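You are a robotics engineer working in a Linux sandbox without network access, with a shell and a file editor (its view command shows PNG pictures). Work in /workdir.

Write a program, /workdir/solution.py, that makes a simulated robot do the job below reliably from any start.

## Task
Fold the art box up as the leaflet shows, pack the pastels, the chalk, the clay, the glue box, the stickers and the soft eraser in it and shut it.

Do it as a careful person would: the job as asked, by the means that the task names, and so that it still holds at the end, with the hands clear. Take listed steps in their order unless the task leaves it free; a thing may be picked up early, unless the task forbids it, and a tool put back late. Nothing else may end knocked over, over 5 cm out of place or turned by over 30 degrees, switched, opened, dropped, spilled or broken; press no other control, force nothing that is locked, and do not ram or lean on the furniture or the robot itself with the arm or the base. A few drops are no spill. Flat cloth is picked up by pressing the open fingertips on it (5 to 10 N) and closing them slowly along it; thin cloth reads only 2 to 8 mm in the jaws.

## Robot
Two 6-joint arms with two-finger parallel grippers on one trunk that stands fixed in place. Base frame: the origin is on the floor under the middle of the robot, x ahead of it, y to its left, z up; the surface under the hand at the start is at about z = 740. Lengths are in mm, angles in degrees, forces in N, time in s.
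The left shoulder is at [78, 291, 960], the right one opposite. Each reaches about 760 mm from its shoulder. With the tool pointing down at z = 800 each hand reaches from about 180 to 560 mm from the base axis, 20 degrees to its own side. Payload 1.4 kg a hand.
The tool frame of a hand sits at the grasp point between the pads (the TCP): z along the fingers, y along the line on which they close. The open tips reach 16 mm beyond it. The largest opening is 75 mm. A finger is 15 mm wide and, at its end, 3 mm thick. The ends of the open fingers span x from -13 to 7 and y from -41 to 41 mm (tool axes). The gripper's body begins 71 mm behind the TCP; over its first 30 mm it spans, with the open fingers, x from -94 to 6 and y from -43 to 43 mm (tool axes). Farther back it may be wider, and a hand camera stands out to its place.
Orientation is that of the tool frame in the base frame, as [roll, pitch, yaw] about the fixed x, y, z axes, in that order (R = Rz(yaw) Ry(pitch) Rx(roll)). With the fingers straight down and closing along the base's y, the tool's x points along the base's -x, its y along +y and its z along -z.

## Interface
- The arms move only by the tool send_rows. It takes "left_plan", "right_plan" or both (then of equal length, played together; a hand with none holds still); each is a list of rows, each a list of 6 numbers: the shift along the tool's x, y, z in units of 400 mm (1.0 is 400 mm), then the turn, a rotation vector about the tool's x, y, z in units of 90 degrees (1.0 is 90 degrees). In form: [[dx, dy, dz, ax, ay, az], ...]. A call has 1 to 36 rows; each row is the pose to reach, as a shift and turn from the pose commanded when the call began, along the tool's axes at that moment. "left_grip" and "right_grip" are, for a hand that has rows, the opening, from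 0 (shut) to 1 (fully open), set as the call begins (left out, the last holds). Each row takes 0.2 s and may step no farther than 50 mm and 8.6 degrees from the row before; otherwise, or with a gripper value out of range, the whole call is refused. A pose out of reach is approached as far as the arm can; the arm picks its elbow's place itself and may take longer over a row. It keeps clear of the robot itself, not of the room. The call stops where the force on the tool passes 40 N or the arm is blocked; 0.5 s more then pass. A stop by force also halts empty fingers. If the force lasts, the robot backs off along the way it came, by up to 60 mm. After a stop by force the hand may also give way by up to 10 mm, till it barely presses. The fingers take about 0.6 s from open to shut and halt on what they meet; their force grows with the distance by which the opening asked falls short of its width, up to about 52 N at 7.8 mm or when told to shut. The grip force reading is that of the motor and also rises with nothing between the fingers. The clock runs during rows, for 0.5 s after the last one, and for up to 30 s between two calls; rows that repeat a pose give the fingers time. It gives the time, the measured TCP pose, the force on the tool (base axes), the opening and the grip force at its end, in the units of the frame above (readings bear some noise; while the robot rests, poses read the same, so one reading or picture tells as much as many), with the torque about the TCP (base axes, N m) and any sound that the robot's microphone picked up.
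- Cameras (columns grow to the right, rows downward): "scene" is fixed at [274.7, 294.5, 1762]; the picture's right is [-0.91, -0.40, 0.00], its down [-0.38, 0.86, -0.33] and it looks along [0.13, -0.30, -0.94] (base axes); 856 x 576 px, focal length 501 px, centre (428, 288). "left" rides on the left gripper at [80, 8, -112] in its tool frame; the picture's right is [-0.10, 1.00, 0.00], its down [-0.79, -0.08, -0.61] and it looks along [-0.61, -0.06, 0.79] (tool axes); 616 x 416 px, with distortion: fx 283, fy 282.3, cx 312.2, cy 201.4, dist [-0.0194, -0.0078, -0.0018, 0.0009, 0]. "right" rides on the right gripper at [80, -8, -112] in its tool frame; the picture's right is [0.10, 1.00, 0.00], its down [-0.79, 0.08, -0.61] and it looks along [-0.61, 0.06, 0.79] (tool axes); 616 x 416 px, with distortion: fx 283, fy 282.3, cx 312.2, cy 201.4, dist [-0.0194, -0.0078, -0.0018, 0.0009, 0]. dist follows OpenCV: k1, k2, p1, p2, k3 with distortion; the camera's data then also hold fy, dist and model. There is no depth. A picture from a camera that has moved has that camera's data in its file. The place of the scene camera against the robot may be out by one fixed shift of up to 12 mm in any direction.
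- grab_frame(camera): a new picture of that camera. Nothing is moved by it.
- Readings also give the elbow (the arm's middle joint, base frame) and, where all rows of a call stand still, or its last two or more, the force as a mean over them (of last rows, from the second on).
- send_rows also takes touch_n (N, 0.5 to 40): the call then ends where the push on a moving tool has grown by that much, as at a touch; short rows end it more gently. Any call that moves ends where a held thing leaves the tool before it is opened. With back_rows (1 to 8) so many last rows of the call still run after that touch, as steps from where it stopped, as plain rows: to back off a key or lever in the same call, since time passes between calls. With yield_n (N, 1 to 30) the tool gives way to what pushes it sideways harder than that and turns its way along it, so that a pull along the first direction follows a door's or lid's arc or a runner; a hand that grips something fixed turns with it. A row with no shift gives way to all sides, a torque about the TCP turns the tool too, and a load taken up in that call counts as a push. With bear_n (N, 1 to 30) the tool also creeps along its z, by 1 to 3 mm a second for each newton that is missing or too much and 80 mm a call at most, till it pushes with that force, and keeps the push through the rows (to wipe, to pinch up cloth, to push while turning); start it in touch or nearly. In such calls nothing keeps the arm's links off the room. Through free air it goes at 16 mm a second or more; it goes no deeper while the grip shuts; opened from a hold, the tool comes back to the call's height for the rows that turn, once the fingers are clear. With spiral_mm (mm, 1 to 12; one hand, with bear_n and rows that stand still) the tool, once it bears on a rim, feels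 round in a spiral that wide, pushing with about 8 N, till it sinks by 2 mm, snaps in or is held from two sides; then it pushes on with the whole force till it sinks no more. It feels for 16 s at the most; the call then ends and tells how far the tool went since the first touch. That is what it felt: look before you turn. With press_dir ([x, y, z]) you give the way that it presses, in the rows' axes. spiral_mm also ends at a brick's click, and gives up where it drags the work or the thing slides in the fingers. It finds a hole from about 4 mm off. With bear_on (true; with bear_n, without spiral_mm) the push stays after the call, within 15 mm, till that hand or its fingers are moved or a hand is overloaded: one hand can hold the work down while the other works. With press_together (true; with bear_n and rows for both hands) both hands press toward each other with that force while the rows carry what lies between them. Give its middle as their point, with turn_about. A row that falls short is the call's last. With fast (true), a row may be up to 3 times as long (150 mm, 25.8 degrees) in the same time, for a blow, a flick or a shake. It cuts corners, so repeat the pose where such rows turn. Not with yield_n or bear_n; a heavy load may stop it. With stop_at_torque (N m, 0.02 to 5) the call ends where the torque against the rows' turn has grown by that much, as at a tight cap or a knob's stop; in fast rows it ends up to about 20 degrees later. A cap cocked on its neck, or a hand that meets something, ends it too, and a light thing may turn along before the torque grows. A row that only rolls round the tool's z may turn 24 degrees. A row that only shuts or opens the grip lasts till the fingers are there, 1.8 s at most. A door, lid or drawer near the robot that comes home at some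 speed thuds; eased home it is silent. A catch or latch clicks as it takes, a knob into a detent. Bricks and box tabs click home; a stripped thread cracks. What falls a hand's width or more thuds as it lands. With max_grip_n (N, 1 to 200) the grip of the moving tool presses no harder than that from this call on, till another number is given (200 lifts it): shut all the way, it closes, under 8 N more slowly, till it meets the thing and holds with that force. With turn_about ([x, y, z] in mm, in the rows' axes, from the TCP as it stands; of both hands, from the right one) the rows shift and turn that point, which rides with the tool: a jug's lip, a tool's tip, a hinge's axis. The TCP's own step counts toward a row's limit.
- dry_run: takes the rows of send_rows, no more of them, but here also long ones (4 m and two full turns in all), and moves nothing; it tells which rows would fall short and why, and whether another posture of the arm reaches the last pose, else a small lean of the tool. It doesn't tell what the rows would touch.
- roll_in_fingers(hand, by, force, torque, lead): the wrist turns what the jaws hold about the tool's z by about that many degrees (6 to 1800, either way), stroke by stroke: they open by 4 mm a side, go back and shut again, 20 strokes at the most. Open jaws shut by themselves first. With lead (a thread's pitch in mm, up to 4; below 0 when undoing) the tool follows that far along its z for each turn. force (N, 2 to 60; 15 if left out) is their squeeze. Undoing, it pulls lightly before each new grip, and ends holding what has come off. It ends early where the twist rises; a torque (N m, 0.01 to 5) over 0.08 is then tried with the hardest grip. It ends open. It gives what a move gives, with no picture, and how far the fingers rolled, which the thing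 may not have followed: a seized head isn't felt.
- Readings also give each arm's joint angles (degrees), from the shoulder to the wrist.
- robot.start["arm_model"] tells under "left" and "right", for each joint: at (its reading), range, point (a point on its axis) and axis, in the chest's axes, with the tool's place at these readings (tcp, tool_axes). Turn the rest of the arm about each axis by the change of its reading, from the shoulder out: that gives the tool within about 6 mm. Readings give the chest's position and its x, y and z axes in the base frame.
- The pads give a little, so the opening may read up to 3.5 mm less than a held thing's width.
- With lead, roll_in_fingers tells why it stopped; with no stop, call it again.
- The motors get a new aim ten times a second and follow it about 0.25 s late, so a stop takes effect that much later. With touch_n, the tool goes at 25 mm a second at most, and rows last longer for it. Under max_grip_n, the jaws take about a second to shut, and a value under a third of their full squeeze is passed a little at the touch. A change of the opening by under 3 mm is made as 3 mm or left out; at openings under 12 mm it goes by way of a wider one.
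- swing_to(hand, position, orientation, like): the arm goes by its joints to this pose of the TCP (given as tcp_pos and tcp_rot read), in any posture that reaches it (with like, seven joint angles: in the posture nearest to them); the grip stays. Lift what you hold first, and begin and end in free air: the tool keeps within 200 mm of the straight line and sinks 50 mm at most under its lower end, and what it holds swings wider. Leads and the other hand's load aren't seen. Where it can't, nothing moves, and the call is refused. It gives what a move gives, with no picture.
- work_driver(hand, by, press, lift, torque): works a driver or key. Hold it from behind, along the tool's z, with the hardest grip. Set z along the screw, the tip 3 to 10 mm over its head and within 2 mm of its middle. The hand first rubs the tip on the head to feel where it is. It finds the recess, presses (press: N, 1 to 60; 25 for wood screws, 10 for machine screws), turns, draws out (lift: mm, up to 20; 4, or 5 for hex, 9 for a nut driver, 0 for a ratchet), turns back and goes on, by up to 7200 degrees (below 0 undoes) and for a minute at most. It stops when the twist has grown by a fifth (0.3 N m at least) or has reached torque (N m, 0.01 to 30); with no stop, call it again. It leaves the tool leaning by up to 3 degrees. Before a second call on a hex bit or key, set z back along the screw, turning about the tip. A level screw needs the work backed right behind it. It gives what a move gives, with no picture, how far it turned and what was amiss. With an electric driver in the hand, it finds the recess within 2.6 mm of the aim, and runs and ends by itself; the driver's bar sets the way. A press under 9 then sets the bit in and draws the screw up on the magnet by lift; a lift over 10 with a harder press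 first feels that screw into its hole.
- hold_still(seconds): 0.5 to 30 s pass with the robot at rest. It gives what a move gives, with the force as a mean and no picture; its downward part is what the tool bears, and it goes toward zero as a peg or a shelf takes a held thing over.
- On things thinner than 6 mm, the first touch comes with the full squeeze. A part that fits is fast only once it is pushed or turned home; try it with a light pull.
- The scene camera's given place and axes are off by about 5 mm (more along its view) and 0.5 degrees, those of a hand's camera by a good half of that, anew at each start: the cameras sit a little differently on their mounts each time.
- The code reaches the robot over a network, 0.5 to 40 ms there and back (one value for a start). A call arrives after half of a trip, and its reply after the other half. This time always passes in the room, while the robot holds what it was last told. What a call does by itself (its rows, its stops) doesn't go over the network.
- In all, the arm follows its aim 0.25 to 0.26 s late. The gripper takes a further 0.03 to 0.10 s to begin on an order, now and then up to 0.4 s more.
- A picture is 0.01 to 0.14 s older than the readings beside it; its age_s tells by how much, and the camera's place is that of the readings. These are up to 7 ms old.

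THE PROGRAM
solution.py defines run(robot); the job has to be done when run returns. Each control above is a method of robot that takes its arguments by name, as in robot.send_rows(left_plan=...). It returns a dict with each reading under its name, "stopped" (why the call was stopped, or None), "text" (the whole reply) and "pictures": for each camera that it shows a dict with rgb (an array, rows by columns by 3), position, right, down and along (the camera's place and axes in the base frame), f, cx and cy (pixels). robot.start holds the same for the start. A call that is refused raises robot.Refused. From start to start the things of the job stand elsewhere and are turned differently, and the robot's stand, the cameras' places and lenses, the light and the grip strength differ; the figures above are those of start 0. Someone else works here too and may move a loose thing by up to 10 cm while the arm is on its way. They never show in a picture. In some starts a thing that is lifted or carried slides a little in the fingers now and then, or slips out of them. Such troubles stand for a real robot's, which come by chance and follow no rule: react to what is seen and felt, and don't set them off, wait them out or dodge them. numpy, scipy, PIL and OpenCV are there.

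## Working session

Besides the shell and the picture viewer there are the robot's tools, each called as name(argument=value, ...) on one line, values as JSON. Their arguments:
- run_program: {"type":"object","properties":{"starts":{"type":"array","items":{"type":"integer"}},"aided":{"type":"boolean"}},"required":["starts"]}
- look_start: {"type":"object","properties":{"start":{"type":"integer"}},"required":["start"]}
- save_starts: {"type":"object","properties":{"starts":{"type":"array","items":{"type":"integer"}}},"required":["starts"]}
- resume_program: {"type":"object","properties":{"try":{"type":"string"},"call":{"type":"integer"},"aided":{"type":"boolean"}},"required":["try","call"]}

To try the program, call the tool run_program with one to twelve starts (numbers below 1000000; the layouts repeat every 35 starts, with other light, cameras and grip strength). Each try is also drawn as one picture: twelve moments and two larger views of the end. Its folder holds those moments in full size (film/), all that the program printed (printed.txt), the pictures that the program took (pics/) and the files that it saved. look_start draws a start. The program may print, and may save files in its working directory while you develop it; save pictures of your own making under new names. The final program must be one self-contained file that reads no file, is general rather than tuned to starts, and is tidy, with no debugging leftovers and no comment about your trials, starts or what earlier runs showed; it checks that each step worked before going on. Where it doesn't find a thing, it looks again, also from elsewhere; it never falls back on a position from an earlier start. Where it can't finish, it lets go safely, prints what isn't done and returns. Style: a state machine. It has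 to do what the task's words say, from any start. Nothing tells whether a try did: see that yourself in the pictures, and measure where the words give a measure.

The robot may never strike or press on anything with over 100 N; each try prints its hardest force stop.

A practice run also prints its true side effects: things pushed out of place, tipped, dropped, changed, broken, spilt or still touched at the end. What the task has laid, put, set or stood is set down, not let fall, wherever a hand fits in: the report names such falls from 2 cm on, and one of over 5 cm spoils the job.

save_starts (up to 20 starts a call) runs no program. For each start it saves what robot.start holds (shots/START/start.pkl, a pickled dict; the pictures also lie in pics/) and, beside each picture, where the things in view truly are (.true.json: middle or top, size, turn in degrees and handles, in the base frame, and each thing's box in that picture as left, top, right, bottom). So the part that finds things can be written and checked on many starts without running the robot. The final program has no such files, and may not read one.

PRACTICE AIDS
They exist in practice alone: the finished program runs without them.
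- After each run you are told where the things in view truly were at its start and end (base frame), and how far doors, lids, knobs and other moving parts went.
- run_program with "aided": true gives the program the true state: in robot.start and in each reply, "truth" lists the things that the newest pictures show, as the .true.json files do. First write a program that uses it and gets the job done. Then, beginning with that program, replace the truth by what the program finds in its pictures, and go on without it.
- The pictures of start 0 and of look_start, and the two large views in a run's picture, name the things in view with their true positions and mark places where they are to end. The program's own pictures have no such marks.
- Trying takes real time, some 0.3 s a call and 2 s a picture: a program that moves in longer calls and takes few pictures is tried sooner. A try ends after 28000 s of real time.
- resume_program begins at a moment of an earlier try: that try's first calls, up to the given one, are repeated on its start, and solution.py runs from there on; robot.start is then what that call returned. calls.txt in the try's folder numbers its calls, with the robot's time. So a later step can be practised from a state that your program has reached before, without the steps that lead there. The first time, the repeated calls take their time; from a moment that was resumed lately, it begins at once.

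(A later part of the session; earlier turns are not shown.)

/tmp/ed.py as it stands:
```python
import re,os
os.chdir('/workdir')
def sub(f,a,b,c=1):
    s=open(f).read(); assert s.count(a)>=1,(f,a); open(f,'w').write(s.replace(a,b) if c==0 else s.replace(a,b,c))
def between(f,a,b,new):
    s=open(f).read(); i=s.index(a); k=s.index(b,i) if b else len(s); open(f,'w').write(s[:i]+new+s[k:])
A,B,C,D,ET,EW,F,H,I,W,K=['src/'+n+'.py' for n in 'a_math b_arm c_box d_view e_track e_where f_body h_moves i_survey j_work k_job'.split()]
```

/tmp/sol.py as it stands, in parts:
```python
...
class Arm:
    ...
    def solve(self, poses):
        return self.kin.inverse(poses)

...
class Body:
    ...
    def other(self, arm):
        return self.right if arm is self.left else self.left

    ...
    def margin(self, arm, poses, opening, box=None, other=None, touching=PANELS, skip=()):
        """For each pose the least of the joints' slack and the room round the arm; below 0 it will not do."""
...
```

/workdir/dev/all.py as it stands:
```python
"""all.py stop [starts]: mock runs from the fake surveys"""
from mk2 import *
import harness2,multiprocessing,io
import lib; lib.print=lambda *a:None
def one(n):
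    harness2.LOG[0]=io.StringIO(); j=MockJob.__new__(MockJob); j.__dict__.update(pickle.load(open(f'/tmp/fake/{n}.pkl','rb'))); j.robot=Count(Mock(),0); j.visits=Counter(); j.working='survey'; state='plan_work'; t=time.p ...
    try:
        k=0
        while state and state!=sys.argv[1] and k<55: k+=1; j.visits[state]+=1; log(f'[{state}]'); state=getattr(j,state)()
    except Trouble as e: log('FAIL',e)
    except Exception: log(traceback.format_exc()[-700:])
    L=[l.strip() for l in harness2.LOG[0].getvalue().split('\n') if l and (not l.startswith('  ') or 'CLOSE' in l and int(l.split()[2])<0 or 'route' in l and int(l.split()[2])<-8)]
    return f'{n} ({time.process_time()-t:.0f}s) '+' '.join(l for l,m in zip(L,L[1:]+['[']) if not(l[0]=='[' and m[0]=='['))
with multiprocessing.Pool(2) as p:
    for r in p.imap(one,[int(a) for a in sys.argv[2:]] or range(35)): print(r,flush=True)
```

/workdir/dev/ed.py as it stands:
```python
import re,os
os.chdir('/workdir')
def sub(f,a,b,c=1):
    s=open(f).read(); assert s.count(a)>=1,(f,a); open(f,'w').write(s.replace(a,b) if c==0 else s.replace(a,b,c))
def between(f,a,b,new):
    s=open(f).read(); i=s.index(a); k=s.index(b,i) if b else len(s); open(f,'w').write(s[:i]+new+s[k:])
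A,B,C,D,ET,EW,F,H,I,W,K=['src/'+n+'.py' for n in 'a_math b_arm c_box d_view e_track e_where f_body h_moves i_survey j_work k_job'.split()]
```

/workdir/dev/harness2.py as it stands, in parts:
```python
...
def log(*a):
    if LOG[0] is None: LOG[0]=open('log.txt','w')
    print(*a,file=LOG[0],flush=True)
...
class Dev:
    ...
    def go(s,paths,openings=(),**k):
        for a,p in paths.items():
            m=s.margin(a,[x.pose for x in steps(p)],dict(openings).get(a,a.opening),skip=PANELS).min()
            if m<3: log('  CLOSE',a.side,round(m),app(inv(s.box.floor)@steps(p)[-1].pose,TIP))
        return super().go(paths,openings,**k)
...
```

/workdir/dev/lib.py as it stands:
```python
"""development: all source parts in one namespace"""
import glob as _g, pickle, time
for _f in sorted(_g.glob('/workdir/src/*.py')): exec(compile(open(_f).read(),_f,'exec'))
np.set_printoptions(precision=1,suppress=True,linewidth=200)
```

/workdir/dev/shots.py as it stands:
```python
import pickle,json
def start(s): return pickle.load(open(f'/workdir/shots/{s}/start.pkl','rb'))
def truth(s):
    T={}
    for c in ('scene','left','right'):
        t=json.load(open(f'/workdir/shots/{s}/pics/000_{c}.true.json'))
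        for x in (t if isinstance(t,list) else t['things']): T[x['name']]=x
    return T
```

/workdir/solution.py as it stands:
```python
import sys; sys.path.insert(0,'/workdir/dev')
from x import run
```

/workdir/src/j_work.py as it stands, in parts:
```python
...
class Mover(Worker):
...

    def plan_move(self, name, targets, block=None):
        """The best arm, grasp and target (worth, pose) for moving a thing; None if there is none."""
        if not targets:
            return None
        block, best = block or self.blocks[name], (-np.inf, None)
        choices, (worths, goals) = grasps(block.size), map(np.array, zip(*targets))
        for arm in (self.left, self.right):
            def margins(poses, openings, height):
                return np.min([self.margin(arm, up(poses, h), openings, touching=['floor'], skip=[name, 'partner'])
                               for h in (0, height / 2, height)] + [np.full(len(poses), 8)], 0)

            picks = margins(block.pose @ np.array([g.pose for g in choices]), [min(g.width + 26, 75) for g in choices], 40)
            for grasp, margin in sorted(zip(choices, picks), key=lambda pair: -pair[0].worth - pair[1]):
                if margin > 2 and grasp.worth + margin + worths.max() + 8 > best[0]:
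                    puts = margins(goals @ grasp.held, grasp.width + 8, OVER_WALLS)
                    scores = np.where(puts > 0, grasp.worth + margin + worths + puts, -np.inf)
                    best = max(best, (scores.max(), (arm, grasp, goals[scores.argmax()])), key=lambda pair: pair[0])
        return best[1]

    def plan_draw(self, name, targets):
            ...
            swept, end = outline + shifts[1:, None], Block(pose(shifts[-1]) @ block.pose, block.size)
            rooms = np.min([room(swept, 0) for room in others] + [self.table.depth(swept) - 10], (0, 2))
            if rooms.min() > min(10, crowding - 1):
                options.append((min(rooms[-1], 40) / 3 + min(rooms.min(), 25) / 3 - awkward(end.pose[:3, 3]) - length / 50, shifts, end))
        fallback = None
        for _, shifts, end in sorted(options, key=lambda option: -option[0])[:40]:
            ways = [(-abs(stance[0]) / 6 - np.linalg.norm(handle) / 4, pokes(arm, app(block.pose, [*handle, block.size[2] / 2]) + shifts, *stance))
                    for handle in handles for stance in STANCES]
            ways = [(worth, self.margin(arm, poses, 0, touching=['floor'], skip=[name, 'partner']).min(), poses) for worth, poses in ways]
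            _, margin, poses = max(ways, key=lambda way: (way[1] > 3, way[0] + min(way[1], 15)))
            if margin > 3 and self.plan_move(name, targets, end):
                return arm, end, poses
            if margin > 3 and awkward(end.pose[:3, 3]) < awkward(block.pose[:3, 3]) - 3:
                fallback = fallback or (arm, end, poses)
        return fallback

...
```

```bash
cd /workdir/dev; python3 - <<'E'
from ed import *
sub(W,'''    def plan_move(self, name''','''    def thing_margin(self, arm, poses, opening, name):
        """The margins of a hand that works on a thing while the other one rests."""
        partner = self.other(arm)
        return self.margin(arm, poses, opening, other=partner.solve(REST[partner.side])[0], touching=['floor'], skip=[name])

    def plan_move(self, name''')
sub(W,'''                return np.min([self.margin(arm, up(poses, h), openings, touching=['floor'], skip=[name, 'partner'])
                               for h in (0, height / 2, height)] + [np.full(len(poses), 8)], 0)''','''                return np.minimum(np.min([self.thing_margin(arm, up(poses, h), openings, name) for h in (0, height / 2, height)], 0), 8)''')
sub(W,"self.margin(arm, poses, 0, touching=['floor'], skip=[name, 'partner']).min()","self.thing_margin(arm, poses, 0, name).min()")
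sub('dev/harness2.py',"if m<3: log('  CLOSE'","if m<3-6*(a.load is not None): log('  CLOSE'")
E
timeout 570 python3 all.py - 5 28 11 19 21 16 30 8 33 34 24 10 6 2>&1 | sed 's/array//g' | cut -c1-900
```

```text
5 (57s) [plan_work] work 8.7 [400. -50.] -20 ['soft eraser'] 0 [drag_blank] drag 9 2 [400. -50.] -20 [hook_side] plan 7 [front_ears] plan 12 [front_ears] plan -18 [front_ears] plan 12 [back_ears] plan 13 [back_ears] plan 7 (([345., -55.]), 2) [raise_lid] plan 9 [fold_wings] plan 11 (([345., -55.]), -22) [fold_wings] plan 13 (([345., -80.]), 2) [fold_wings] plan 13 (([345., -80.]), 10) [fold_wings] plan 19 [fold_flap] plan 8 (([345., -80.]), -14) [set_box] plan 19 (([370., -30.]), 10) [lower_lid] plan 12
28 (4s) [plan_work] work 2.5 [415. -98.] -15 ['soft eraser'] 0 FAIL the soft eraser cannot be moved to a better place
11 (41s) [plan_work] work 9.7 [415. -66.] -20 [] 30 [drag_blank] drag 9 2 [415. -66.] -20 [hook_side] plan 7 [front_ears] plan 12 [front_ears] plan -20 [front_ears] plan 12 [back_ears] plan 13 [back_ears] plan 6 (([395., -30.]), 10) [raise_lid] plan 5 (([ 470., -105.]), -6) [fold_wings] plan 16 [fold_wings] plan 14 (([ 470., -105.]), 18) [fold_wings] plan 16 [fold_wings] plan 18 [fold_flap] plan 7 (([470., -55.]), -6) [set_box] plan 18 (([395., -30.]), 10) [pack] draw soft eraser [ 737. -361.] [ 558. -345.] [lower_lid] plan 12
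19 (40s) [plan_work] work 3.0 [415. -98.] -15 ['clay'] 0 [drag_blank] drag 9 2 [415. -98.] -15 [hook_side] plan 7 [front_ears] plan 12 [front_ears] plan -26 [front_ears] plan 12 [back_ears] plan 13 [back_ears] plan 6 (([420., -80.]), 18) [raise_lid] plan 5 (([ 445., -130.]), -6) [fold_wings] plan 12 (([ 470., -130.]), -6) [fold_wings] plan 14 (([ 470., -130.]), 26) [fold_wings] plan 16 [fold_wings] plan 19 [fold_flap] plan 5 (([470., -55.]), -6) [set_box] plan 18 (([395., -30.]), 10) [pack] draw stickers [ 756. -469.] [ 581. -427.] CLOSE right -1 [ 279.3 -495.    22.1] [lower_lid] plan 12
21 (56s) [plan_work] work 6.7 [400. -50.] -20 ['clay'] 0 [drag_blank] drag 9 2 [400. -50.] -20 [hook_side] plan 7 [front_ears] plan 12 [front_ears] plan -18 [front_ears] plan 12 [back_ears] plan 13 [back_ears] plan 7 (([345., -55.]), 2) [raise_lid] plan 9 [fold_wings] plan 11 (([345., -55.]), -22) [fold_wings] plan 13 (([345., -80.]), 2) [fold_wings] plan 13 (([345., -80.]), 10) [fold_wings] plan 19 [fold_flap] plan 8 (([345., -80.]), -14) [set_box] plan 19 (([370., -30.]), 10) [pack] draw chalk [744. 279.] [564. 285.] [lower_lid] plan 12
16 (52s) [plan_work] work 4.0 [ 385. -114.] -20 ['soft eraser'] 0 [drag_blank] drag 9 2 [ 385. -114.] -20 [hook_side] plan 7 [front_ears] plan 12 [front_ears] plan -22 [front_ears] plan 6 [back_ears] plan 13 [back_ears] plan 7 (([ 370., -105.]), 10) [raise_lid] plan 6 (([ 445., -130.]), -6) [fold_wings] plan 12 (([ 470., -130.]), -6) [fold_wings] plan 14 (([ 470., -130.]), 26) [fold_wings] plan 16 [fold_wings] plan 19 [fold_flap] plan 5 (([470., -55.]), -6) [set_box] plan 19 (([370., -30.]), 10) [pack] draw pastels [370. 312.] [454. 471.] [lower_lid] plan 12
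30 (54s) [plan_work] work 8.7 [415. -50.] -20 ['pastels'] 0 [drag_blank] drag 9 2 [415. -50.] -20 [hook_side] plan 7 [front_ears] plan 12 [front_ears] plan -18 [front_ears] plan 12 [back_ears] plan 13 [back_ears] plan 6 (([395., -30.]), 10) [raise_lid] plan 5 (([ 470., -105.]), -6) [fold_wings] plan 16 [fold_wings] plan 14 (([ 470., -105.]), 18) [fold_wings] plan 16 [fold_wings] plan 18 [fold_flap] plan 7 (([470., -55.]), -6) [set_box] plan 19 (([370., -30.]), 10) [lower_lid] plan 12
8 (51s) [plan_work] work 9.1 [385. -50.] -10 [] 0 [drag_blank] drag 9 2 [385. -50.] -10 [hook_side] plan 7 [front_ears] plan 12 [front_ears] plan -26 [front_ears] plan 12 [back_ears] plan 9 (([395., -55.]), -14) [back_ears] plan 7 (([345., -55.]), 2) [raise_lid] plan 6 (([345., -80.]), 2) [fold_wings] plan 11 (([345., -80.]), -22) [fold_wings] plan 13 (([345., -80.]), 2) [fold_wings] plan 13 (([345., -80.]), 10) [fold_wings] plan 19 [fold_flap] plan 8 (([345., -80.]), -14) [set_box] plan 19 (([370., -30.]), 10) [pack] draw pastels [ 650. -228.] [ 475. -187.] [lower_lid] plan 12
33 (26s) [plan_work] work -6.6 [400. -98.] -10 ['clay'] 30 draw clay [621. 105.] [625. 130.] [drag_blank] drag 9 2 [400. -98.] -10 [hook_side] plan 7 [front_ears] plan 12 [front_ears] plan -29 [front_ears] plan 12 [back_ears] plan 13 [back_ears] plan 5 (([ 445., -105.]), 26) [raise_lid] plan 5 (([ 445., -130.]), -6) [fold_wings] plan 12 (([ 470., -130.]), -6) [fold_wings] plan 14 (([ 470., -130.]), 26) [fold_wings] plan 16 [fold_wings] plan 19 [fold_flap] plan 5 (([470., -55.]), -6) [set_box] plan 13 (([445., -30.]), 10) [lower_lid] plan 12
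34 (24s) [plan_work] work -2.7 [415. -34.] -20 ['glue box'] 60 [drag_blank] drag 9 2 [415. -34.] -20 [hook_side] plan 7 [front_ears] plan 12 [front_ears] plan -18 [front_ears] plan 12 [back_ears] plan 13 [back_ears] plan 5 (([445., -55.]), 26) [raise_lid] plan 5 (([ 470., -105.]), -6) [fold_wings] plan 16 [fold_wings] plan 14 (([ 470., -105.]), 18) [fold_wings] plan 16 [fold_wings] plan 18 [fold_flap] plan 7 (([470., -55.]), -6) [set_box] plan 13 (([445., -30.]), 10) [lower_lid] plan 12
24 (25s) [plan_work] work -6.3 [415. -50.] -20 ['pastels', 'chalk'] 60 [drag_blank] drag 9 2 [415. -50.] -20 [hook_side] plan 7 [front_ears] plan 12 [front_ears] plan -18 [front_ears] plan 12 [back_ears] plan 13 [back_ears] plan 5 (([445., -55.]), 26) [raise_lid] plan 5 (([ 470., -105.]), -6) [fold_wings] plan 16 [fold_wings] plan 14 (([ 470., -105.]), 18) [fold_wings] plan 16 [fold_wings] plan 18 [fold_flap] plan 7 (([470., -55.]), -6) [set_box] plan 13 (([445., -30.]), 10) [pack] draw soft eraser [ 741. -478.] [ 567. -432.] CLOSE right -1 [ 213.7 -492.6   18.1] [lower_lid] plan 12
10 (48s) [plan_work] work 5.2 [ 385. -146.] -15 [] 0 [drag_blank] drag 9 2 [ 385. -146.] -15 [hook_side] plan 7 [front_ears] plan 12 [front_ears] plan -28 [front_ears] plan 10 [back_ears] plan 11 [back_ears] plan 7 (([ 345., -155.]), 10) [raise_lid] plan 5 (([ 445., -130.]), -6) [fold_wings] plan 12 (([ 470., -130.]), -6) [fold_wings] plan 14 (([ 470., -130.]), 26) [fold_wings] plan 16 [fold_wings] plan 19 [fold_flap] plan 5 (([470., -55.]), -6) [set_box] plan 19 (([370., -30.]), 10) [pack] draw clay [410. 275.] [470. 271.] FAIL a pose is out of reach of the left arm
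6 (51s) [plan_work] work 8.5 [385. -66.] -25 [] 30 [drag_blank] drag 9 2 [385. -66.] -25 [hook_side] plan 7 [front_ears] plan 12 [front_ears] plan -18 [front_ears] plan 2 [back_ears] plan 13 [back_ears] plan 5 (([ 345., -130.]), 10) [raise_lid] plan 5 (([ 445., -130.]), -6) [fold_wings] plan 12 (([ 470., -130.]), -6) [fold_wings] plan 14 (([ 470., -130.]), 26) [fold_wings] plan 16 [fold_wings] plan 19 [fold_flap] plan 5 (([470., -55.]), -6) [set_box] plan 19 (([370., -30.]), 10) [pack] FAIL the chalk cannot be moved to a better place
```

```bash
cd /workdir/dev; python3 mk2.py raise_front; cat ../solution.py
```

```text
import sys; sys.path.insert(0,'/workdir/dev')
from harness2 import *
def run(robot): launch(robot,'raise_front')
```

run_program(starts=[3,0,33,10], aided=true)

```text
start 3: the program ran to its end; ended at 347 s after 182 calls; force stops 0; side effects: art box is still touched; picture: runs/060_start3/film.png
truly, at the start (base frame, mm): art box middle [386.0, -65.0, 741.0], turned 33.0 degrees; pastels middle [287.0, 365.0, 748.0], turned -161.0 degrees; art box inside top [385.0, -63.0, 743.0], turned 33.0 degrees; chalk middle [549.0, 138.0, 750.0], turned 64.0 degrees; clay middle [525.0, 376.0, 749.0], turned 152.0 degrees; glue box middle [523.0, -315.0, 750.0], turned -30.0 degrees; stickers middle [295.0, -345.0, 750.0], turned -108.0 degrees; soft eraser middle [560.0, -407.0, 748.0], turned -45.0 degrees; art box left front ear middle [340.0, -229.0, 741.0], turned to -0.0 degrees (shut 90.0, open 0.0); art box left side middle [278.0, -134.0, 741.0], turned to 0.0 degrees (shut 90.0, open 0.0); art box front wall middle [448.0, -160.0, 741.0], turned to -0.0 degrees (shut 90.0, open 0.0); art box wall top middle [464.0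, -185.0, 741.0], turned to -0.0 degrees (shut 90.0, open 0.0); art box inner wall middle [480.0, -210.0, 741.0], turned to -0.0 degrees (shut 90.0, open 0.0); art box left back ear middle [218.0, -40.0, 741.0], turned to 0.0 degrees (shut 90.0, open 0.0); art box back wall middle [325.0, 30.0, 741.0], turned to -0.0 degrees (shut 90.0, open 0.0); art box right front ear middle [555.0, -90.0, 741.0], turned to -0.0 degrees (shut 90.0, open 0.0)
truly, at the end (base frame, mm): art box middle [381.0, -27.0, 741.0], turned -20.0 degrees; pastels middle [287.0, 365.0, 748.0], turned -161.0 degrees; art box inside top [382.0, -25.0, 743.0], turned -20.0 degrees; chalk middle [406.0, 415.0, 750.0], turned 90.0 degrees; clay middle [525.0, 376.0, 749.0], turned 152.0 degrees; glue box middle [523.0, -315.0, 750.0], turned -30.0 degrees; stickers middle [295.0, -345.0, 750.0], turned -108.0 degrees; soft eraser middle [560.0, -407.0, 748.0], turned -45.0 degrees; art box back wall middle [420.0, 80.0, 741.0], turned to 0.0 degrees (shut 90.0, open 0.0); art box left back ear middle [303.0, 113.0, 768.0], turned to -39.6 degrees (shut 90.0, open 0.0); art box right back ear middle [530.0, 33.0, 768.0], turned to -38.2 degrees (shut 90.0, open 0.0); art box left side middle [285.0, 7.0, 768.0], turned to 89.0 degrees (shut 90.0, open 0.0); art box right side middle [477.0, -61.0, 768.0], turned to 90.1 degrees (shut 90.0, open 0.0); art box lid middle [456.0, 181.0, 742.0], turned to -0.0 degrees (shut 90.0, open 0.0); art box left front ear middle [284.0, -83.0, 769.0], turned to 85.6 degrees (shut 90.0, open 0.0); art box left lid wing middle [347.0, 224.0, 742.0], turned to 0.1 degrees (shut 90.0, open 0.0)
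truly, parts that move: art box left front ear turns from 90 (shut) to 0 (open) degrees: -0 at the start, -78 to 145.6 on the way, 85.6 at the end; art box left side turns from 90 (shut) to 0 (open) degrees: 0 at the start, 0 to 161.1 on the way, 89 at the end; art box front wall turns from 90 (shut) to 0 (open) degrees: -0 at the start, -0 to 1.7 on the way, -0 at the end; art box wall top turns from 90 (shut) to 0 (open) degrees: -0 at the start, -0 to 0.1 on the way, 0.1 at the end; art box inner wall turns from 90 (shut) to 0 (open) degrees: -0 at the start, -0 to -0 on the way, -0 at the end; art box left back ear turns from 90 (shut) to 0 (open) degrees: 0 at the start, -78 to 0 on the way, -39.6 at the end; art box back wall turns from 90 (shut) to 0 (open) degrees: -0 at the start, -0 to 3.3 on the way, 0 at the end; art box right front ear turns from 90 (shut) to 0 (open) degrees: -0 at the start, -71.3 to 145.2 on the way, 85.3 at the end

start 0: the program ran to its end; ended at 343 s after 182 calls; force stops 0; side effects: art box is still touched; picture: runs/060_start0/film.png
truly, at the start (base frame, mm): art box middle [523.0, -47.0, 741.0], turned -22.0 degrees; pastels middle [557.0, 374.0, 748.0], turned -116.0 degrees; art box inside top [524.0, -46.0, 743.0], turned -22.0 degrees; chalk middle [407.0, 266.0, 750.0], turned -54.0 degrees; clay middle [367.0, 392.0, 749.0], turned 12.0 degrees; glue box middle [397.0, -404.0, 750.0], turned 89.0 degrees; stickers middle [399.0, -304.0, 750.0], turned -73.0 degrees; soft eraser middle [659.0, -300.0, 748.0], turned -97.0 degrees; art box left front ear middle [363.0, -105.0, 741.0], turned to -0.0 degrees (shut 90.0, open 0.0); art box inner wall middle [460.0, -208.0, 741.0], turned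 to -0.0 degrees (shut 90.0, open 0.0); art box wall top middle [471.0, -180.0, 741.0], turned to -0.0 degrees (shut 90.0, open 0.0); art box front wall middle [482.0, -153.0, 741.0], turned to -0.0 degrees (shut 90.0, open 0.0); art box left side middle [404.0, 0.0, 741.0], turned to 0.0 degrees (shut 90.0, open 0.0); art box left back ear middle [446.0, 104.0, 741.0], turned to 0.0 degrees (shut 90.0, open 0.0); art box right front ear middle [601.0, -199.0, 741.0], turned to -0.0 degrees (shut 90.0, open 0.0); art box left lid wing middle [497.0, 205.0, 741.0], turned to 0.0 degrees (shut 90.0, open 0.0)
truly, at the end (base frame, mm): art box middle [414.0, -22.0, 741.0], turned -20.0 degrees; pastels middle [527.0, 435.0, 748.0], turned -180.0 degrees; art box inside top [415.0, -20.0, 743.0], turned -20.0 degrees; chalk middle [413.0, 517.0, 750.0], turned 0.0 degrees; clay middle [367.0, 392.0, 749.0], turned 12.0 degrees; glue box middle [397.0, -404.0, 750.0], turned 89.0 degrees; stickers middle [399.0, -304.0, 750.0], turned -73.0 degrees; soft eraser middle [659.0, -300.0, 748.0], turned -97.0 degrees; art box back wall middle [453.0, 84.0, 741.0], turned to 0.0 degrees (shut 90.0, open 0.0); art box left back ear middle [337.0, 119.0, 768.0], turned to -39.4 degrees (shut 90.0, open 0.0); art box right back ear middle [563.0, 37.0, 769.0], turned to -39.5 degrees (shut 90.0, open 0.0); art box left side middle [319.0, 13.0, 768.0], turned to 89.3 degrees (shut 90.0, open 0.0); art box lid middle [490.0, 186.0, 742.0], turned to -0.0 degrees (shut 90.0, open 0.0); art box right side middle [509.0, -56.0, 768.0], turned to 91.7 degrees (shut 90.0, open 0.0); art box left front ear middle [317.0, -78.0, 768.0], turned to 85.2 degrees (shut 90.0, open 0.0);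 art box left lid wing middle [381.0, 229.0, 742.0], turned to 0.0 degrees (shut 90.0, open 0.0)
truly, parts that move: art box left front ear turns from 90 (shut) to 0 (open) degrees: -0 at the start, -77.5 to 144.9 on the way, 85.2 at the end; art box inner wall turns from 90 (shut) to 0 (open) degrees: -0 at the start, -0 to -0 on the way, 0 at the end; art box wall top turns from 90 (shut) to 0 (open) degrees: -0 at the start, -0 to 0.1 on the way, 0.1 at the end; art box front wall turns from 90 (shut) to 0 (open) degrees: -0 at the start, -0 to 1.5 on the way, -0 at the end; art box left side turns from 90 (shut) to 0 (open) degrees: 0 at the start, 0 to 160.9 on the way, 89.3 at the end; art box left back ear turns from 90 (shut) to 0 (open) degrees: 0 at the start, -77.4 to 0 on the way, -39.4 at the end; art box right front ear turns from 90 (shut) to 0 (open) degrees: -0 at the start, -76.7 to 146.1 on the way, 85.8 at the end; art box left lid wing turns from 90 (shut) to 0 (open) degrees: 0 at the start, 0 to 0 on the way, 0 at the end

start 33: the program ran to its end; ended at 307 s after 165 calls; force stops 0; side effects: art box is still touched; picture: runs/060_start33/film.png
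truly, at the start (base frame, mm): art box middle [446.0, -127.0, 741.0], turned 4.0 degrees; pastels middle [627.0, 258.0, 748.0], turned 50.0 degrees; art box inside top [446.0, -125.0, 743.0], turned 4.0 degrees; chalk middle [398.0, 320.0, 750.0], turned 151.0 degrees; clay middle [621.0, 105.0, 749.0], turned -114.0 degrees; glue box middle [328.0, -363.0, 750.0], turned 5.0 degrees; stickers middle [618.0, -516.0, 750.0], turned -19.0 degrees; soft eraser middle [505.0, -418.0, 748.0], turned 90.0 degrees; art box left front ear middle [327.0, -249.0, 741.0], turned to -0.0 degrees (shut 90.0, open 0.0); art box left side middle [318.0, -137.0, 741.0], turned to 0.0 degrees (shut 90.0, open 0.0); art box front wall middle [455.0, -240.0, 741.0], turned to -0.0 degrees (shut 90.0, open 0.0); art box wall top middle [457.0, -269.0, 741.0], turned to -0.0 degrees (shut 90.0, open 0.0); art box inner wall middle [460.0, -299.0, 741.0], turned to -0.0 degrees (shut 90.0, open 0.0); art box left back ear middle [310.0, -24.0, 741.0], turned to 0.0 degrees (shut 90.0, open 0.0); art box back wall middle [437.0, -14.0, 741.0], turned to -0.0 degrees (shut 90.0, open 0.0); art box right front ear middle [583.0, -229.0, 741.0], turned to -0.0 degrees (shut 90.0, open 0.0)
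truly, at the end (base frame, mm): art box middle [384.0, -96.0, 741.0], turned -10.0 degrees; pastels middle [627.0, 258.0, 748.0], turned 50.0 degrees; art box inside top [384.0, -94.0, 743.0], turned -10.0 degrees; chalk middle [398.0, 320.0, 750.0], turned 151.0 degrees; clay middle [621.0, 105.0, 749.0], turned -114.0 degrees; glue box middle [328.0, -363.0, 750.0], turned 5.0 degrees; stickers middle [618.0, -516.0, 750.0], turned -19.0 degrees; soft eraser middle [505.0, -418.0, 748.0], turned 90.0 degrees; art box back wall middle [403.0, 16.0, 741.0], turned to 0.0 degrees (shut 90.0, open 0.0); art box right back ear middle [519.0, -11.0, 768.0], turned to -35.4 degrees (shut 90.0, open 0.0); art box left back ear middle [282.0, 29.0, 767.0], turned to -38.7 degrees (shut 90.0, open 0.0); art box left side middle [282.0, -78.0, 768.0], turned to 87.2 degrees (shut 90.0, open 0.0); art box right side middle [484.0, -113.0, 768.0], turned to 89.3 degrees (shut 90.0, open 0.0); art box lid middle [421.0, 122.0, 742.0], turned to -0.0 degrees (shut 90.0, open 0.0); art box left lid wing middle [306.0, 146.0, 742.0], turned to 0.0 degrees (shut 90.0, open 0.0); art box right lid wing middle [538.0, 105.0, 742.0], turned to 1.3 degrees (shut 90.0, open 0.0)
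truly, parts that move: art box left front ear turns from 90 (shut) to 0 (open) degrees: -0 at the start, -77.9 to 145.3 on the way, 85.4 at the end; art box left side turns from 90 (shut) to 0 (open) degrees: 0 at the start, 0 to 161 on the way, 87.2 at the end; art box front wall turns from 90 (shut) to 0 (open) degrees: -0 at the start, -0 to 2.3 on the way, -0 at the end; art box wall top turns from 90 (shut) to 0 (open) degrees: -0 at the start, -0 to 0.1 on the way, 0 at the end; art box inner wall turns from 90 (shut) to 0 (open) degrees: -0 at the start, -0 to -0 on the way, -0 at the end; art box left back ear turns from 90 (shut) to 0 (open) degrees: 0 at the start, -77.8 to 0 on the way, -38.7 at the end; art box back wall turns from 90 (shut) to 0 (open) degrees: -0 at the start, -0 to 2.7 on the way, 0 at the end; art box right front ear turns from 90 (shut) to 0 (open) degrees: -0 at the start, -42.5 to 145.4 on the way, 85.4 at the end

start 10: the program ran to its end; ended at 362 s after 198 calls; force stops 0; side effects: art box is still touched; picture: runs/060_start10/film.png
truly, at the start (base frame, mm): art box middle [413.0, -158.0, 741.0], turned 36.0 degrees; pastels middle [297.0, 263.0, 748.0], turned 66.0 degrees; art box inside top [412.0, -157.0, 743.0], turned 36.0 degrees; chalk middle [615.0, 295.0, 750.0], turned -178.0 degrees; clay middle [410.0, 275.0, 749.0], turned -19.0 degrees; glue box middle [354.0, -446.0, 750.0], turned -178.0 degrees; stickers middle [443.0, -480.0, 750.0], turned -166.0 degrees; soft eraser middle [526.0, -393.0, 748.0], turned 113.0 degrees; art box left front ear middle [376.0, -325.0, 741.0], turned to -0.0 degrees (shut 90.0, open 0.0); art box left side middle [309.0, -234.0, 741.0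], turned to 0.0 degrees (shut 90.0, open 0.0); art box right lid wing middle [374.0, 93.0, 741.0], turned to 0.0 degrees (shut 90.0, open 0.0); green gym shirt middle [478.0, 830.0, 742.0], its own corners (two of the hem, then the upper outer ends) [[246.0, 663.0, 742.0], [246.0, 996.0, 742.0], [593.0, 1082.0, 743.0], [592.0, 577.0, 743.0]], the middle of its top edge [680.0, 830.0, 742.0], 100% lying open; art box lid flap middle [220.0, 104.0, 741.0], turned to 0.0 degrees (shut 90.0, open 0.0); art box inner wall middle [515.0, -297.0, 741.0], turned to -0.0 degrees (shut 90.0, open 0.0); art box wall top middle [497.0, -273.0, 741.0], turned to -0.0 degrees (shut 90.0, open 0.0); art box left back ear middle [243.0, -143.0, 741.0], turned to 0.0 degrees (shut 90.0, open 0.0)
truly, at the end (base frame, mm): art box middle [383.0, -133.0, 741.0], turned -15.0 degrees; pastels middle [288.0, 338.0, 748.0], turned 0.0 degrees; art box inside top [383.0, -132.0, 743.0], turned -15.0 degrees; chalk middle [615.0, 295.0, 750.0], turned -178.0 degrees; clay middle [410.0, 275.0, 749.0], turned -19.0 degrees; glue box middle [354.0, -446.0, 750.0], turned -178.0 degrees; stickers middle [443.0, -480.0, 750.0], turned -166.0 degrees; soft eraser middle [526.0, -393.0, 748.0], turned 113.0 degrees; art box back wall middle [412.0, -24.0, 741.0], turned to 0.0 degrees (shut 90.0, open 0.0); art box right back ear middle [526.0, -62.0, 768.0], turned to -39.1 degrees (shut 90.0, open 0.0); art box left back ear middle [294.0, 1.0, 767.0], turned to -38.6 degrees (shut 90.0, open 0.0); art box right side middle [481.0, -160.0, 768.0], turned to 90.3 degrees (shut 90.0, open 0.0); art box lid middle [440.0, 80.0, 742.0], turned to -0.0 degrees (shut 90.0, open 0.0); art box left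 side middle [284.0, -107.0, 768.0], turned to 87.1 degrees (shut 90.0, open 0.0); art box left front ear middle [290.0, -197.0, 769.0], turned to 85.2 degrees (shut 90.0, open 0.0); art box right lid wing middle [555.0, 53.0, 742.0], turned to 1.4 degrees (shut 90.0, open 0.0)
truly, parts that move: art box left front ear turns from 90 (shut) to 0 (open) degrees: -0 at the start, -78 to 145.1 on the way, 85.2 at the end; art box left side turns from 90 (shut) to 0 (open) degrees: 0 at the start, 0 to 161.1 on the way, 87.1 at the end; art box right lid wing turns from 90 (shut) to 0 (open) degrees: 0 at the start, 0 to 1.4 on the way, 1.4 at the end; art box lid flap turns from 90 (shut) to 0 (open) degrees: 0 at the start, 0 to 0 on the way, 0 at the end; art box inner wall turns from 90 (shut) to 0 (open) degrees: -0 at the start, -0 to -0 on the way, -0 at the end; art box wall top turns from 90 (shut) to 0 (open) degrees: -0 at the start, -0 to 0.1 on the way, 0.1 at the end; art box left back ear turns from 90 (shut) to 0 (open) degrees: 0 at the start, -78 to 0 on the way, -38.6 at the end; art box lid turns from 90 (shut) to 0 (open) degrees: -0 at the start, -0 to -0 on the way, -0 at the end
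```

```bash
cd /workdir; for s in 3 0 33 10; do echo "--- $s"; grep -v -E "^  (grip|bent|lifted|at |put:|evidence)" runs/060_start$s/log.txt | cut -c1-170 | sed -n '4,$p' | grep -v -E "^== (raise_sides|front_ears)"; done
```

```text
--- 3
== plan_work at call 48, 75 s, cpu 21.4
work 7.4 [385. -34.] -20 ['chalk'] 0
  found chalk [550.8 136.8 750.5] err [1.3 0.1 0.5] 0 (85, 36, 21) tilt 0
  pick chalk left [1.3 1. ]
  found chalk [406.1 413.5 750.5] err [ 0.1 -0.   0.5] 0 (85, 36, 21) tilt 0
  put chalk [7.6 0.1]
== drag_blank at call 61, 112 s, cpu 2.3
SNAP 0 look 0.96 [387. -66.] 33 err [-0.1 -0.3 -0.1] tilt 0 
drag 9 2 [385. -34.] -20
  poked: l tip [  0.1 229.5  -0.5] err [ 0.1 -0.5 -1.9] [-0.3  0.   0. ] F [-0.9  1.4  6.7] w 0.0
  poked: r tip [  -2.5 -114.9    2.4] err [-2.5  0.1  1. ] [ 0.2  0.4 -0.1] F [-2.2  0.   9.3] w 0.0
  OFF right [44.3  8.4] call 74 [ 28.9  39.9 104.   36.2  91.7  -2.1] [ 30.   42.5 106.4  39.3  89.1  -1.4]
  drawn: l tip [196.3 174.4  -0.6] err [-3.8  8.1 -1.7] [ 1.7  0.7 -0.4] F [-3.1  2.4  5.2] w 0.0
  drawn: r tip [-64.  -45.6   3.5] err [11.7 -4.7  2. ] [-0.3 -2.2 -0.2] F [ 3.8 -1.9 10.6] w 0.0
  lost 0.22
SNAP 1 look 0.95 [382. -36.] -2 err [0.2 0.7 0.4] tilt 0 
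== drag_blank at call 75, 136 s, cpu 1.1
SNAP 2 look 0.96 [381. -37.] -2 err [-0.5 -0.2  0.4] tilt 0 
drag 9 2 [385. -34.] -20
  poked: l tip [ -2.4 280.2  -0.7] err [-2.4  0.2 -2.1] [0.1 0.4 0.1] F [-0.7  0.3  8.1] w 0.0
  poked: r tip [  -0.6 -116.3    2.9] err [-0.6 -1.3  1.5] [ 0.1  0.  -0.3] F [-2.1 -0.4 10.5] w 0.0
  drawn: l tip [ 84.7 270.8  -0.6] err [-7.8  2.5 -1.7] [0.5 1.4 0.1] F [-5.7  1.5  8. ] w 0.0
  drawn: r tip [ -25.7 -104.7    3.6] err [7.  1.6 2.1] [ 0.3 -1.2 -0.3] F [ 5.  -1.7 10.8] w 0.0
SNAP 3 look 0.96 [387. -31.] -14 err [ 0.3 -0.   0.3] tilt 0 
== drag_blank at call 92, 160 s, cpu 0.7
SNAP 4 look 0.96 [386. -32.] -14 err [-0.3 -0.5  0.3] tilt 0 
== hook_side at call 97, 165 s, cpu 0.3
plan 7
  CLOSE left 0 [-111.5   23.3   86.9]
  side: l tip [-104.5   19.8   93.6] err [ 7.  -3.5  6.7] [-0.3 -1.7 -0.6] F [ 1.6 -0.4 -2.2] w 2.2
  OFF left [20.8  3.7] call 110 [ 49.6   0.2 125.9  13.3  80.9 -61. ] [ 48.8   0.5 124.6  10.6  81.4 -61.2]
== carry_blank at call 113, 202 s, cpu 0.2
SNAP 5 near far 0.87 [385. -30.] -20 err [0.8 0.1 0.1] tilt 0 far=17 near=57
  CLOSE right 0 [ 41.3 -10.6  14.6]
  CLOSE right 3 [ 93.8 -10.6  88.3]
SNAP 6 far far_front_ear 0.78 [382. -29.] -20 err [ 0.1 -0.1  0.1] tilt 0 far=90 ffe=-38
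SNAP 7 near near_front_ear 0.78 [382. -28.] -20 err [-0.8  0.3  0.1] tilt 0 near=89 nfe=-39
plan 12
SNAP 8 far_front_ear 0.84 [381. -28.] -20 err [-1.3  0.4  0.2] tilt 0 ffe=86
plan -24
SNAP 9 near_front_ear 0.80 [382. -28.] -20 err [-0.8  0.6  0.3] tilt 0 nfe=41
plan 3
SNAP 10 near_front_ear 0.84 [381. -28.] -19 err [-1.1  0.5  0.1] tilt 0 nfe=86
== raise_front at call 179, 346 s, cpu 0.0
--- 0
== plan_work at call 48, 76 s, cpu 21.3
work 1.0 [415. -18.] -20 ['pastels', 'chalk'] 30
  found pastels [556.8 380.1 748.5] err [2.3 2.8 0.5] 0 (92, 54, 17) tilt 0
  pick pastels left [2.3 0.2]
  found pastels [525.  439.  748.5] err [0.7 0.8 0.5] 0 (92, 54, 17) tilt 0
  put pastels [5.1 0.2]
  found chalk [406.1 269.5 750.5] err [1.2 0.7 0.5] 0 (85, 36, 21) tilt 0
  pick chalk left [0.2 0.1]
  found chalk [411.4 519.6 750.5] err [ 1.3 -0.2  0.5] 0 (85, 36, 21) tilt 0
  put chalk [1.4 0.1]
== drag_blank at call 77, 129 s, cpu 2.3
SNAP 0 look 0.93 [522. -44.] -21 err [ 0.3 -0.5  0.3] tilt 0 
drag 9 2 [415. -18.] -20
  poked: l tip [ -8.5 278.    2.9] err [-8.5 -2.  -0.9] [-0.2  1.8  0.1] F [-2.5  0.1 11.1] w 0.0
  poked: r tip [  -0.6 -115.9    1.4] err [-0.6 -0.9  0. ] [-0.3  0.1 -0.1] F [0.5 0.6 9.3] w 0.0
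  drawn: l tip [-112.9  264.4    3.5] err [ 3.6 -1.  -0.4] [ 0.1 -0.5 -0.3] F [ 3.5 -0.   7.8] w 0.0
  drawn: r tip [ -99.9 -125.1    2.4] err [6.3 4.4 1. ] [ 0.9 -1.2 -0.1] F [3.9 0.6 9.8] w 0.0
SNAP 1 look 0.96 [438. -24.] -20 err [-0.8  0.4 -0.5] tilt 0 
== drag_blank at call 91, 154 s, cpu 0.7
SNAP 2 look 0.95 [438. -25.] -20 err [-0.5 -0.1 -0.4] tilt 0 
== hook_side at call 96, 159 s, cpu 0.3
plan 7
  side: l tip [-104.4   17.6   95.4] err [ 7.5 -2.3  7.1] [ 0.1 -2.2 -1. ] F [ 1.3  0.3 -1. ] w 2.0
  OFF left [22.6  4. ] call 109 [ 36.7  11.9 113.9  22.3  67.9 -75.3] [ 36.   12.3 112.4  19.6  67.8 -75.7]
== carry_blank at call 112, 196 s, cpu 0.2
  OFF left [15.2  3.3] call 115 [ 33.8  57.9  68.4  74.2  54.3 -74.1] [ 33.7  59.8  68.7  75.3  53.8 -74.2]
SNAP 3 near far 0.88 [415. -18.] -20 err [ 0.3  0.7 -0.2] tilt 0 far=17 near=56
  CLOSE right 2 [ 41.3 -10.6  14.6]
SNAP 4 far far_front_ear 0.81 [413. -18.] -20 err [-0.7  0.2 -0.1] tilt 0 far=91 ffe=-39
SNAP 5 near near_front_ear 0.82 [413. -18.] -20 err [-1.   0.9 -0.1] tilt 0 near=89 nfe=-39
plan 12
SNAP 6 far_front_ear 0.84 [413. -17.] -20 err [-1.2  1.  -0.3] tilt 0 ffe=90/86
plan -19
SNAP 7 near_front_ear 0.83 [413. -18.] -20 err [-1.1  0.8 -0.1] tilt 0 nfe=42
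plan 12
SNAP 8 near_front_ear 0.85 [413. -18.] -20 err [-1.1  1.3  0.1] tilt 0 nfe=86
== raise_front at call 179, 343 s, cpu 0.0
--- 33
== plan_work at call 48, 78 s, cpu 21.0
work 6.7 [385. -98.] -10 [] 0
== drag_blank at call 48, 78 s, cpu 1.7
SNAP 0 look 0.60 [ 448. -127.] 5 err [2.  0.1 0.1] tilt 0 
drag 9 2 [385. -98.] -10
  poked: l tip [ -1.4 281.1   2.3] err [-1.4  1.1  0.9] [0.1 0.1 0.2] F [-1.4  1.1  9.1] w 0.0
  poked: r tip [  -0.2 -116.1    1.8] err [-0.2 -1.1  0.4] [-0.1  0.  -0.1] F [ 1.  -0.4  9.6] w 0.0
  OFF right [51.   9.9] call 58 [ 17.4  36.4 110.2  29.3  92.6  -2.8] [ 18.4  38.9 112.6  34.   89.9  -1.8]
  drawn: l tip [  6.1 306.1   2.2] err [-4.2  1.5  1.1] [ 0.7  0.5 -0.4] F [-2.2 -2.3  8.2] w 0.0
  drawn: r tip [-70.6 -79.    3.1] err [18.9 -1.4  1.4] [ 0.1 -3.6  0. ] F [ 4.3 -1.4  8.6] w 0.0
SNAP 1 look 0.58 [ 408. -106.] -4 err [ 2.3 -0.8 -0.2] tilt 0 
== drag_blank at call 59, 106 s, cpu 0.7
SNAP 2 look 0.61 [ 408. -106.] -4 err [ 1.9 -0.8 -0.1] tilt 0 
== hook_side at call 64, 111 s, cpu 0.3
plan 7
  side: l tip [-108.    15.    96.4] err [ 4.  -3.6  4.7] [-0.3 -0.9 -0.4] F [ 1.4 -0.2 -0.2] w 2.1
  OFF left [16.   2.6] call 77 [ 58.7  18.8 103.8  16.4  95.4 -46.2] [ 57.9  19.3 102.4  15.   96.  -46.2]
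== carry_blank at call 80, 148 s, cpu 0.2
  OFF left [16.7  3.1] call 83 [ 47.4  54.9  72.5  52.3  54.  -45. ] [ 47.4  56.9  72.7  53.1  52.7 -45.4]
SNAP 3 near far 0.57 [387. -96.] -9 err [ 1.9 -0.9  0.3] tilt 0 far=18 near=55
SNAP 4 near far 0.63 [387. -96.] -9 err [ 1.5 -1.2  0.1] tilt 0 far=18 near=55
  CLOSE right 1 [ 41.3 -10.6  14.6]
  CLOSE right 2 [ 93.8 -10.6  88.3]
  lost 0.46
SNAP 5 far far_front_ear 0.43 [384. -95.] -9 err [-0.5 -0.3  0.4] tilt 0 far=89 near=55/57 ffe=-34
  lost 0.54
SNAP 6 far far_front_ear 0.43 [384. -96.] -9 err [-0.6 -0.4  0.3] tilt 0 far=89 near=55/57 ffe=-35
SNAP 7 far far_front_ear 0.58 [384. -96.] -10 err [-0.3 -0.4  0.2] tilt 0 far=89 near=54/57 ffe=-35
SNAP 8 near near_front_ear 0.56 [382. -96.] -10 err [-2.7 -1.1 -0.2] tilt 0 near=88 nfe=-38
plan 12
  lost 0.54
SNAP 9 far_front_ear 0.39 [380. -95.] -10 err [-4.8  0.2  0.1] tilt 0 ffe=86
plan -29
  lost 0.51
SNAP 10 near_front_ear 0.31 [380. -97.] -10 err [-3.3 -2.4  0.3] tilt 0 nfe=31
plan 7
  lost 0.55
SNAP 11 near_front_ear 0.43 [378. -96.] -10 err [-5.9 -0.5 -0.4] tilt 0 nfe=-9/85
SNAP 12 near_front_ear 0.60 [379. -95.] -10 err [-5.2 -0.3 -0.1] tilt 0 nfe=88/85
== raise_front at call 162, 307 s, cpu 0.0
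--- 10
== plan_work at call 48, 82 s, cpu 20.3
work 4.4 [ 385. -130.] -15 ['pastels'] 0
  found pastels [298.2 264.9 748.5] err [4.6 0.9 0.5] 0 (92, 54, 17) tilt 0
  pick pastels left [2.5 0.8]
  found pastels [289.4 341.  748.5] err [5.3 2.1 0.5] 0 (92, 54, 17) tilt 0
  put pastels [1.2 0.1]
== drag_blank at call 61, 112 s, cpu 1.8
SNAP 0 look 0.96 [ 412. -156.] 36 err [ 0.1 -0.2 -0.1] tilt 0 
drag 9 2 [ 385. -130.] -15
  poked: l tip [ -0.3 280.4   2.3] err [-0.3  0.4  0.9] [-0.2 -0.  -0.1] F [-0.6  0.8  9.1] w 0.0
  poked: r tip [  -2.3 -113.3    0.8] err [-2.3  1.7 -0.6] [ 0.2  0.4 -0.1] F [ 0.5 -0.3  8.3] w 0.0
  OFF left [36.8  6.4] call 74 [22.7 58.2 69.6 55.5 91.1 -2.4] [22.1 60.8 68.9 47.8 93.8 -2.7]
  drawn: l tip [205.7 223.1   1.8] err [-6.7 10.8  0.4] [ 1.8  1.4 -0.2] F [-4.   3.3  8.4] w 0.0
  drawn: r tip [-88.6 -38.8   1.8] err [ 7.4 -4.4  0.5] [-0.4 -1.6 -0.3] F [ 3.2 -2.7  8.7] w 0.0
  lost 0.47
SNAP 1 look 0.96 [ 391. -137.] 3 err [ 0.4  0.1 -0.2] tilt 0 
== drag_blank at call 75, 134 s, cpu 1.1
SNAP 2 look 0.96 [ 391. -137.] 3 err [ 0.2 -0.4 -0.2] tilt 0 
drag 9 2 [ 385. -130.] -15
  poked: l tip [ -1.3 280.6   2. ] err [-1.3  0.6  0.6] [ 0.2  0.1 -0. ] F [-2.7  1.3  9.5] w 0.0
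  poked: r tip [  -0.4 -115.2    1.2] err [-0.4 -0.2 -0.2] [-0.  -0.1 -0.1] F [ 0.2 -0.4 10.4] w 0.0
  OFF left [43.1  8.3] call 90 [22.9 58.7 68.9 56.3 90.9 -2.3] [22.4 61.  68.8 46.  92.9 -2.4]
  drawn: l tip [ 69.9 276.6   1.3] err [-12.5   3.5   0.3] [ 0.7  2.8 -0.2] F [-6.3  1.9  8.8] w 0.0
  drawn: r tip [ -36.3 -102.7    1.8] err [ 5.9 -1.   0.4] [ 0.1 -0.7 -0.3] F [ 4.5 -0.8 10.5] w 0.0
SNAP 3 look 0.95 [ 389. -133.] -8 err [-0.  -0.1  0.2] tilt 0 
== drag_blank at call 91, 156 s, cpu 0.7
SNAP 4 look 0.96 [ 389. -133.] -7 err [ 0.1 -0.3 -0.2] tilt 0 
drag 9 2 [ 385. -130.] -15
  poked: l tip [ -2.5 281.1   1.2] err [-2.5  1.1 -0.2] [0.3 0.5 0.2] F [-1.7  0.6 11. ] w 0.0
  poked: r tip [  -1.3 -114.9    1.4] err [-1.3  0.1  0. ] [ 0.1 -0.1 -0.1] F [-0.6  0.  10. ] w 0.0
  OFF left [47.9  9. ] call 107 [22.9 58.4 69.4 56.  91.3 -2.2] [22.5 61.2 68.8 44.9 92.6 -2.4]
  drawn: l tip [ 18.8 282.8   1.1] err [-13.9   2.7   0.2] [ 0.6  2.7 -0.1] F [-6.9  0.5 10.7] w 0.0
  drawn: r tip [ -13.7 -112.5    1.8] err [ 5.3 -1.   0.3] [ 0.3 -0.7 -0.5] F [ 4.1 -1.4 11.6] w 0.0
SNAP 5 look 0.95 [ 387. -131.] -11 err [ 0.3  0.7 -0.1] tilt 0 
== drag_blank at call 108, 178 s, cpu 0.8
SNAP 6 look 0.96 [ 387. -132.] -11 err [ 0.3 -0.2 -0.4] tilt 0 
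== hook_side at call 113, 182 s, cpu 0.3
plan 7
  CLOSE left -1 [-110.9   18.9   91.3]
  side: l tip [-106.3   18.    96.6] err [ 4.7 -0.9  5.4] [-0.2 -1.3 -0.3] F [ 2.  -0.6 -0.3] w 2.2
  OFF left [16.8  3.1] call 126 [ 59.9  20.5 101.6  18.6  91.7 -53.9] [ 59.1  20.6 100.8  16.5  92.3 -54.1]
== carry_blank at call 129, 218 s, cpu 0.2
SNAP 7 near far 0.88 [ 385. -130.] -15 err [ 1.   1.1 -0.3] tilt 0 far=18 near=56
SNAP 8 far far_front_ear 0.74 [ 383. -132.] -15 err [ 0.5 -0.6 -0.3] tilt 0 far=90 ffe=-37
SNAP 9 near near_front_ear 0.84 [ 381. -130.] -15 err [-2.2  0.6 -0.4] tilt 0 near=88 nfe=-37
plan 12
SNAP 10 far_front_ear 0.84 [ 380. -130.] -15 err [-2.1  1.  -0.2] tilt 0 ffe=86
plan -27
SNAP 11 near_front_ear 0.82 [ 380. -131.] -15 err [-2.3  0.4 -0.4] tilt 0 nfe=29
plan 3
SNAP 12 near_front_ear 0.83 [ 380. -131.] -15 err [-1.6  0.6 -0.3] tilt 0 nfe=87
== raise_front at call 195, 361 s, cpu 0.0
```

```bash
cd /workdir/dev; head -4 ../runs/060_start33/log.txt | cut -c1-300; cat show.py; python3 show.py r060_start33 0 5 10 11
```

```text
blank [ 445.9 -126.8] 4.6 err [-0.1  0.2] 0.6 offsets [-0.3  0.2  0.1  1.1 -2.2 -1.7 -0.2  0.8  1.2 -0.  -0.3] [-0.5  0.2  0.2  0.9 -2.3  3.4  0.2 -0.8  0.4 -0.2 -0. ]
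things [('past', (-5, 1, -1, 17)), ('glue', (0, -1, 0, 20)), ('stic', (-2, 0, 0, 20)), ('chal', (-2, 0, 0, 21)), ('clay', (0, 0, -3, 18)), ('soft', (0, 0, 3, 16))]
table [ 258.9 -128.5] 0.5 [(array([ 0., -1.,  0.]), np.float64(582.6024953583864))]
== plan_work at call 48, 78 s, cpu 21.0
import sys,glob,cv2,numpy as np,os
d=sorted(glob.glob('/workdir/runs/*'),key=lambda p:int(os.path.basename(p).split('_')[0]))[-1]
a=sys.argv[1:]
if a and not a[0].isdigit(): d=sorted(glob.glob('/workdir/runs/'+a[0][1:]+'*'))[0]; a=a[1:]
f=sorted(glob.glob(d+'/snap_*.png'))
if a: f=[f[int(i)] for i in a]
ims=[cv2.imread(x) for x in f]
if ims:
    w=max(i.shape[1] for i in ims); per=max(1,1900//w); ims=[np.pad(i,((0,0),(0,w-i.shape[1]),(0,0))) for i in ims]
    while len(ims)%per: ims.append(ims[0]*0)
    m=np.vstack([np.hstack(ims[i:i+per]) for i in range(0,len(ims),per)]); s=min(1,1500/m.shape[1],1600/m.shape[0])
    cv2.imwrite('/tmp/a.png',cv2.resize(m,None,fx=s,fy=s,interpolation=cv2.INTER_AREA))
if not a: print(open(d+'/log.txt').read())
```

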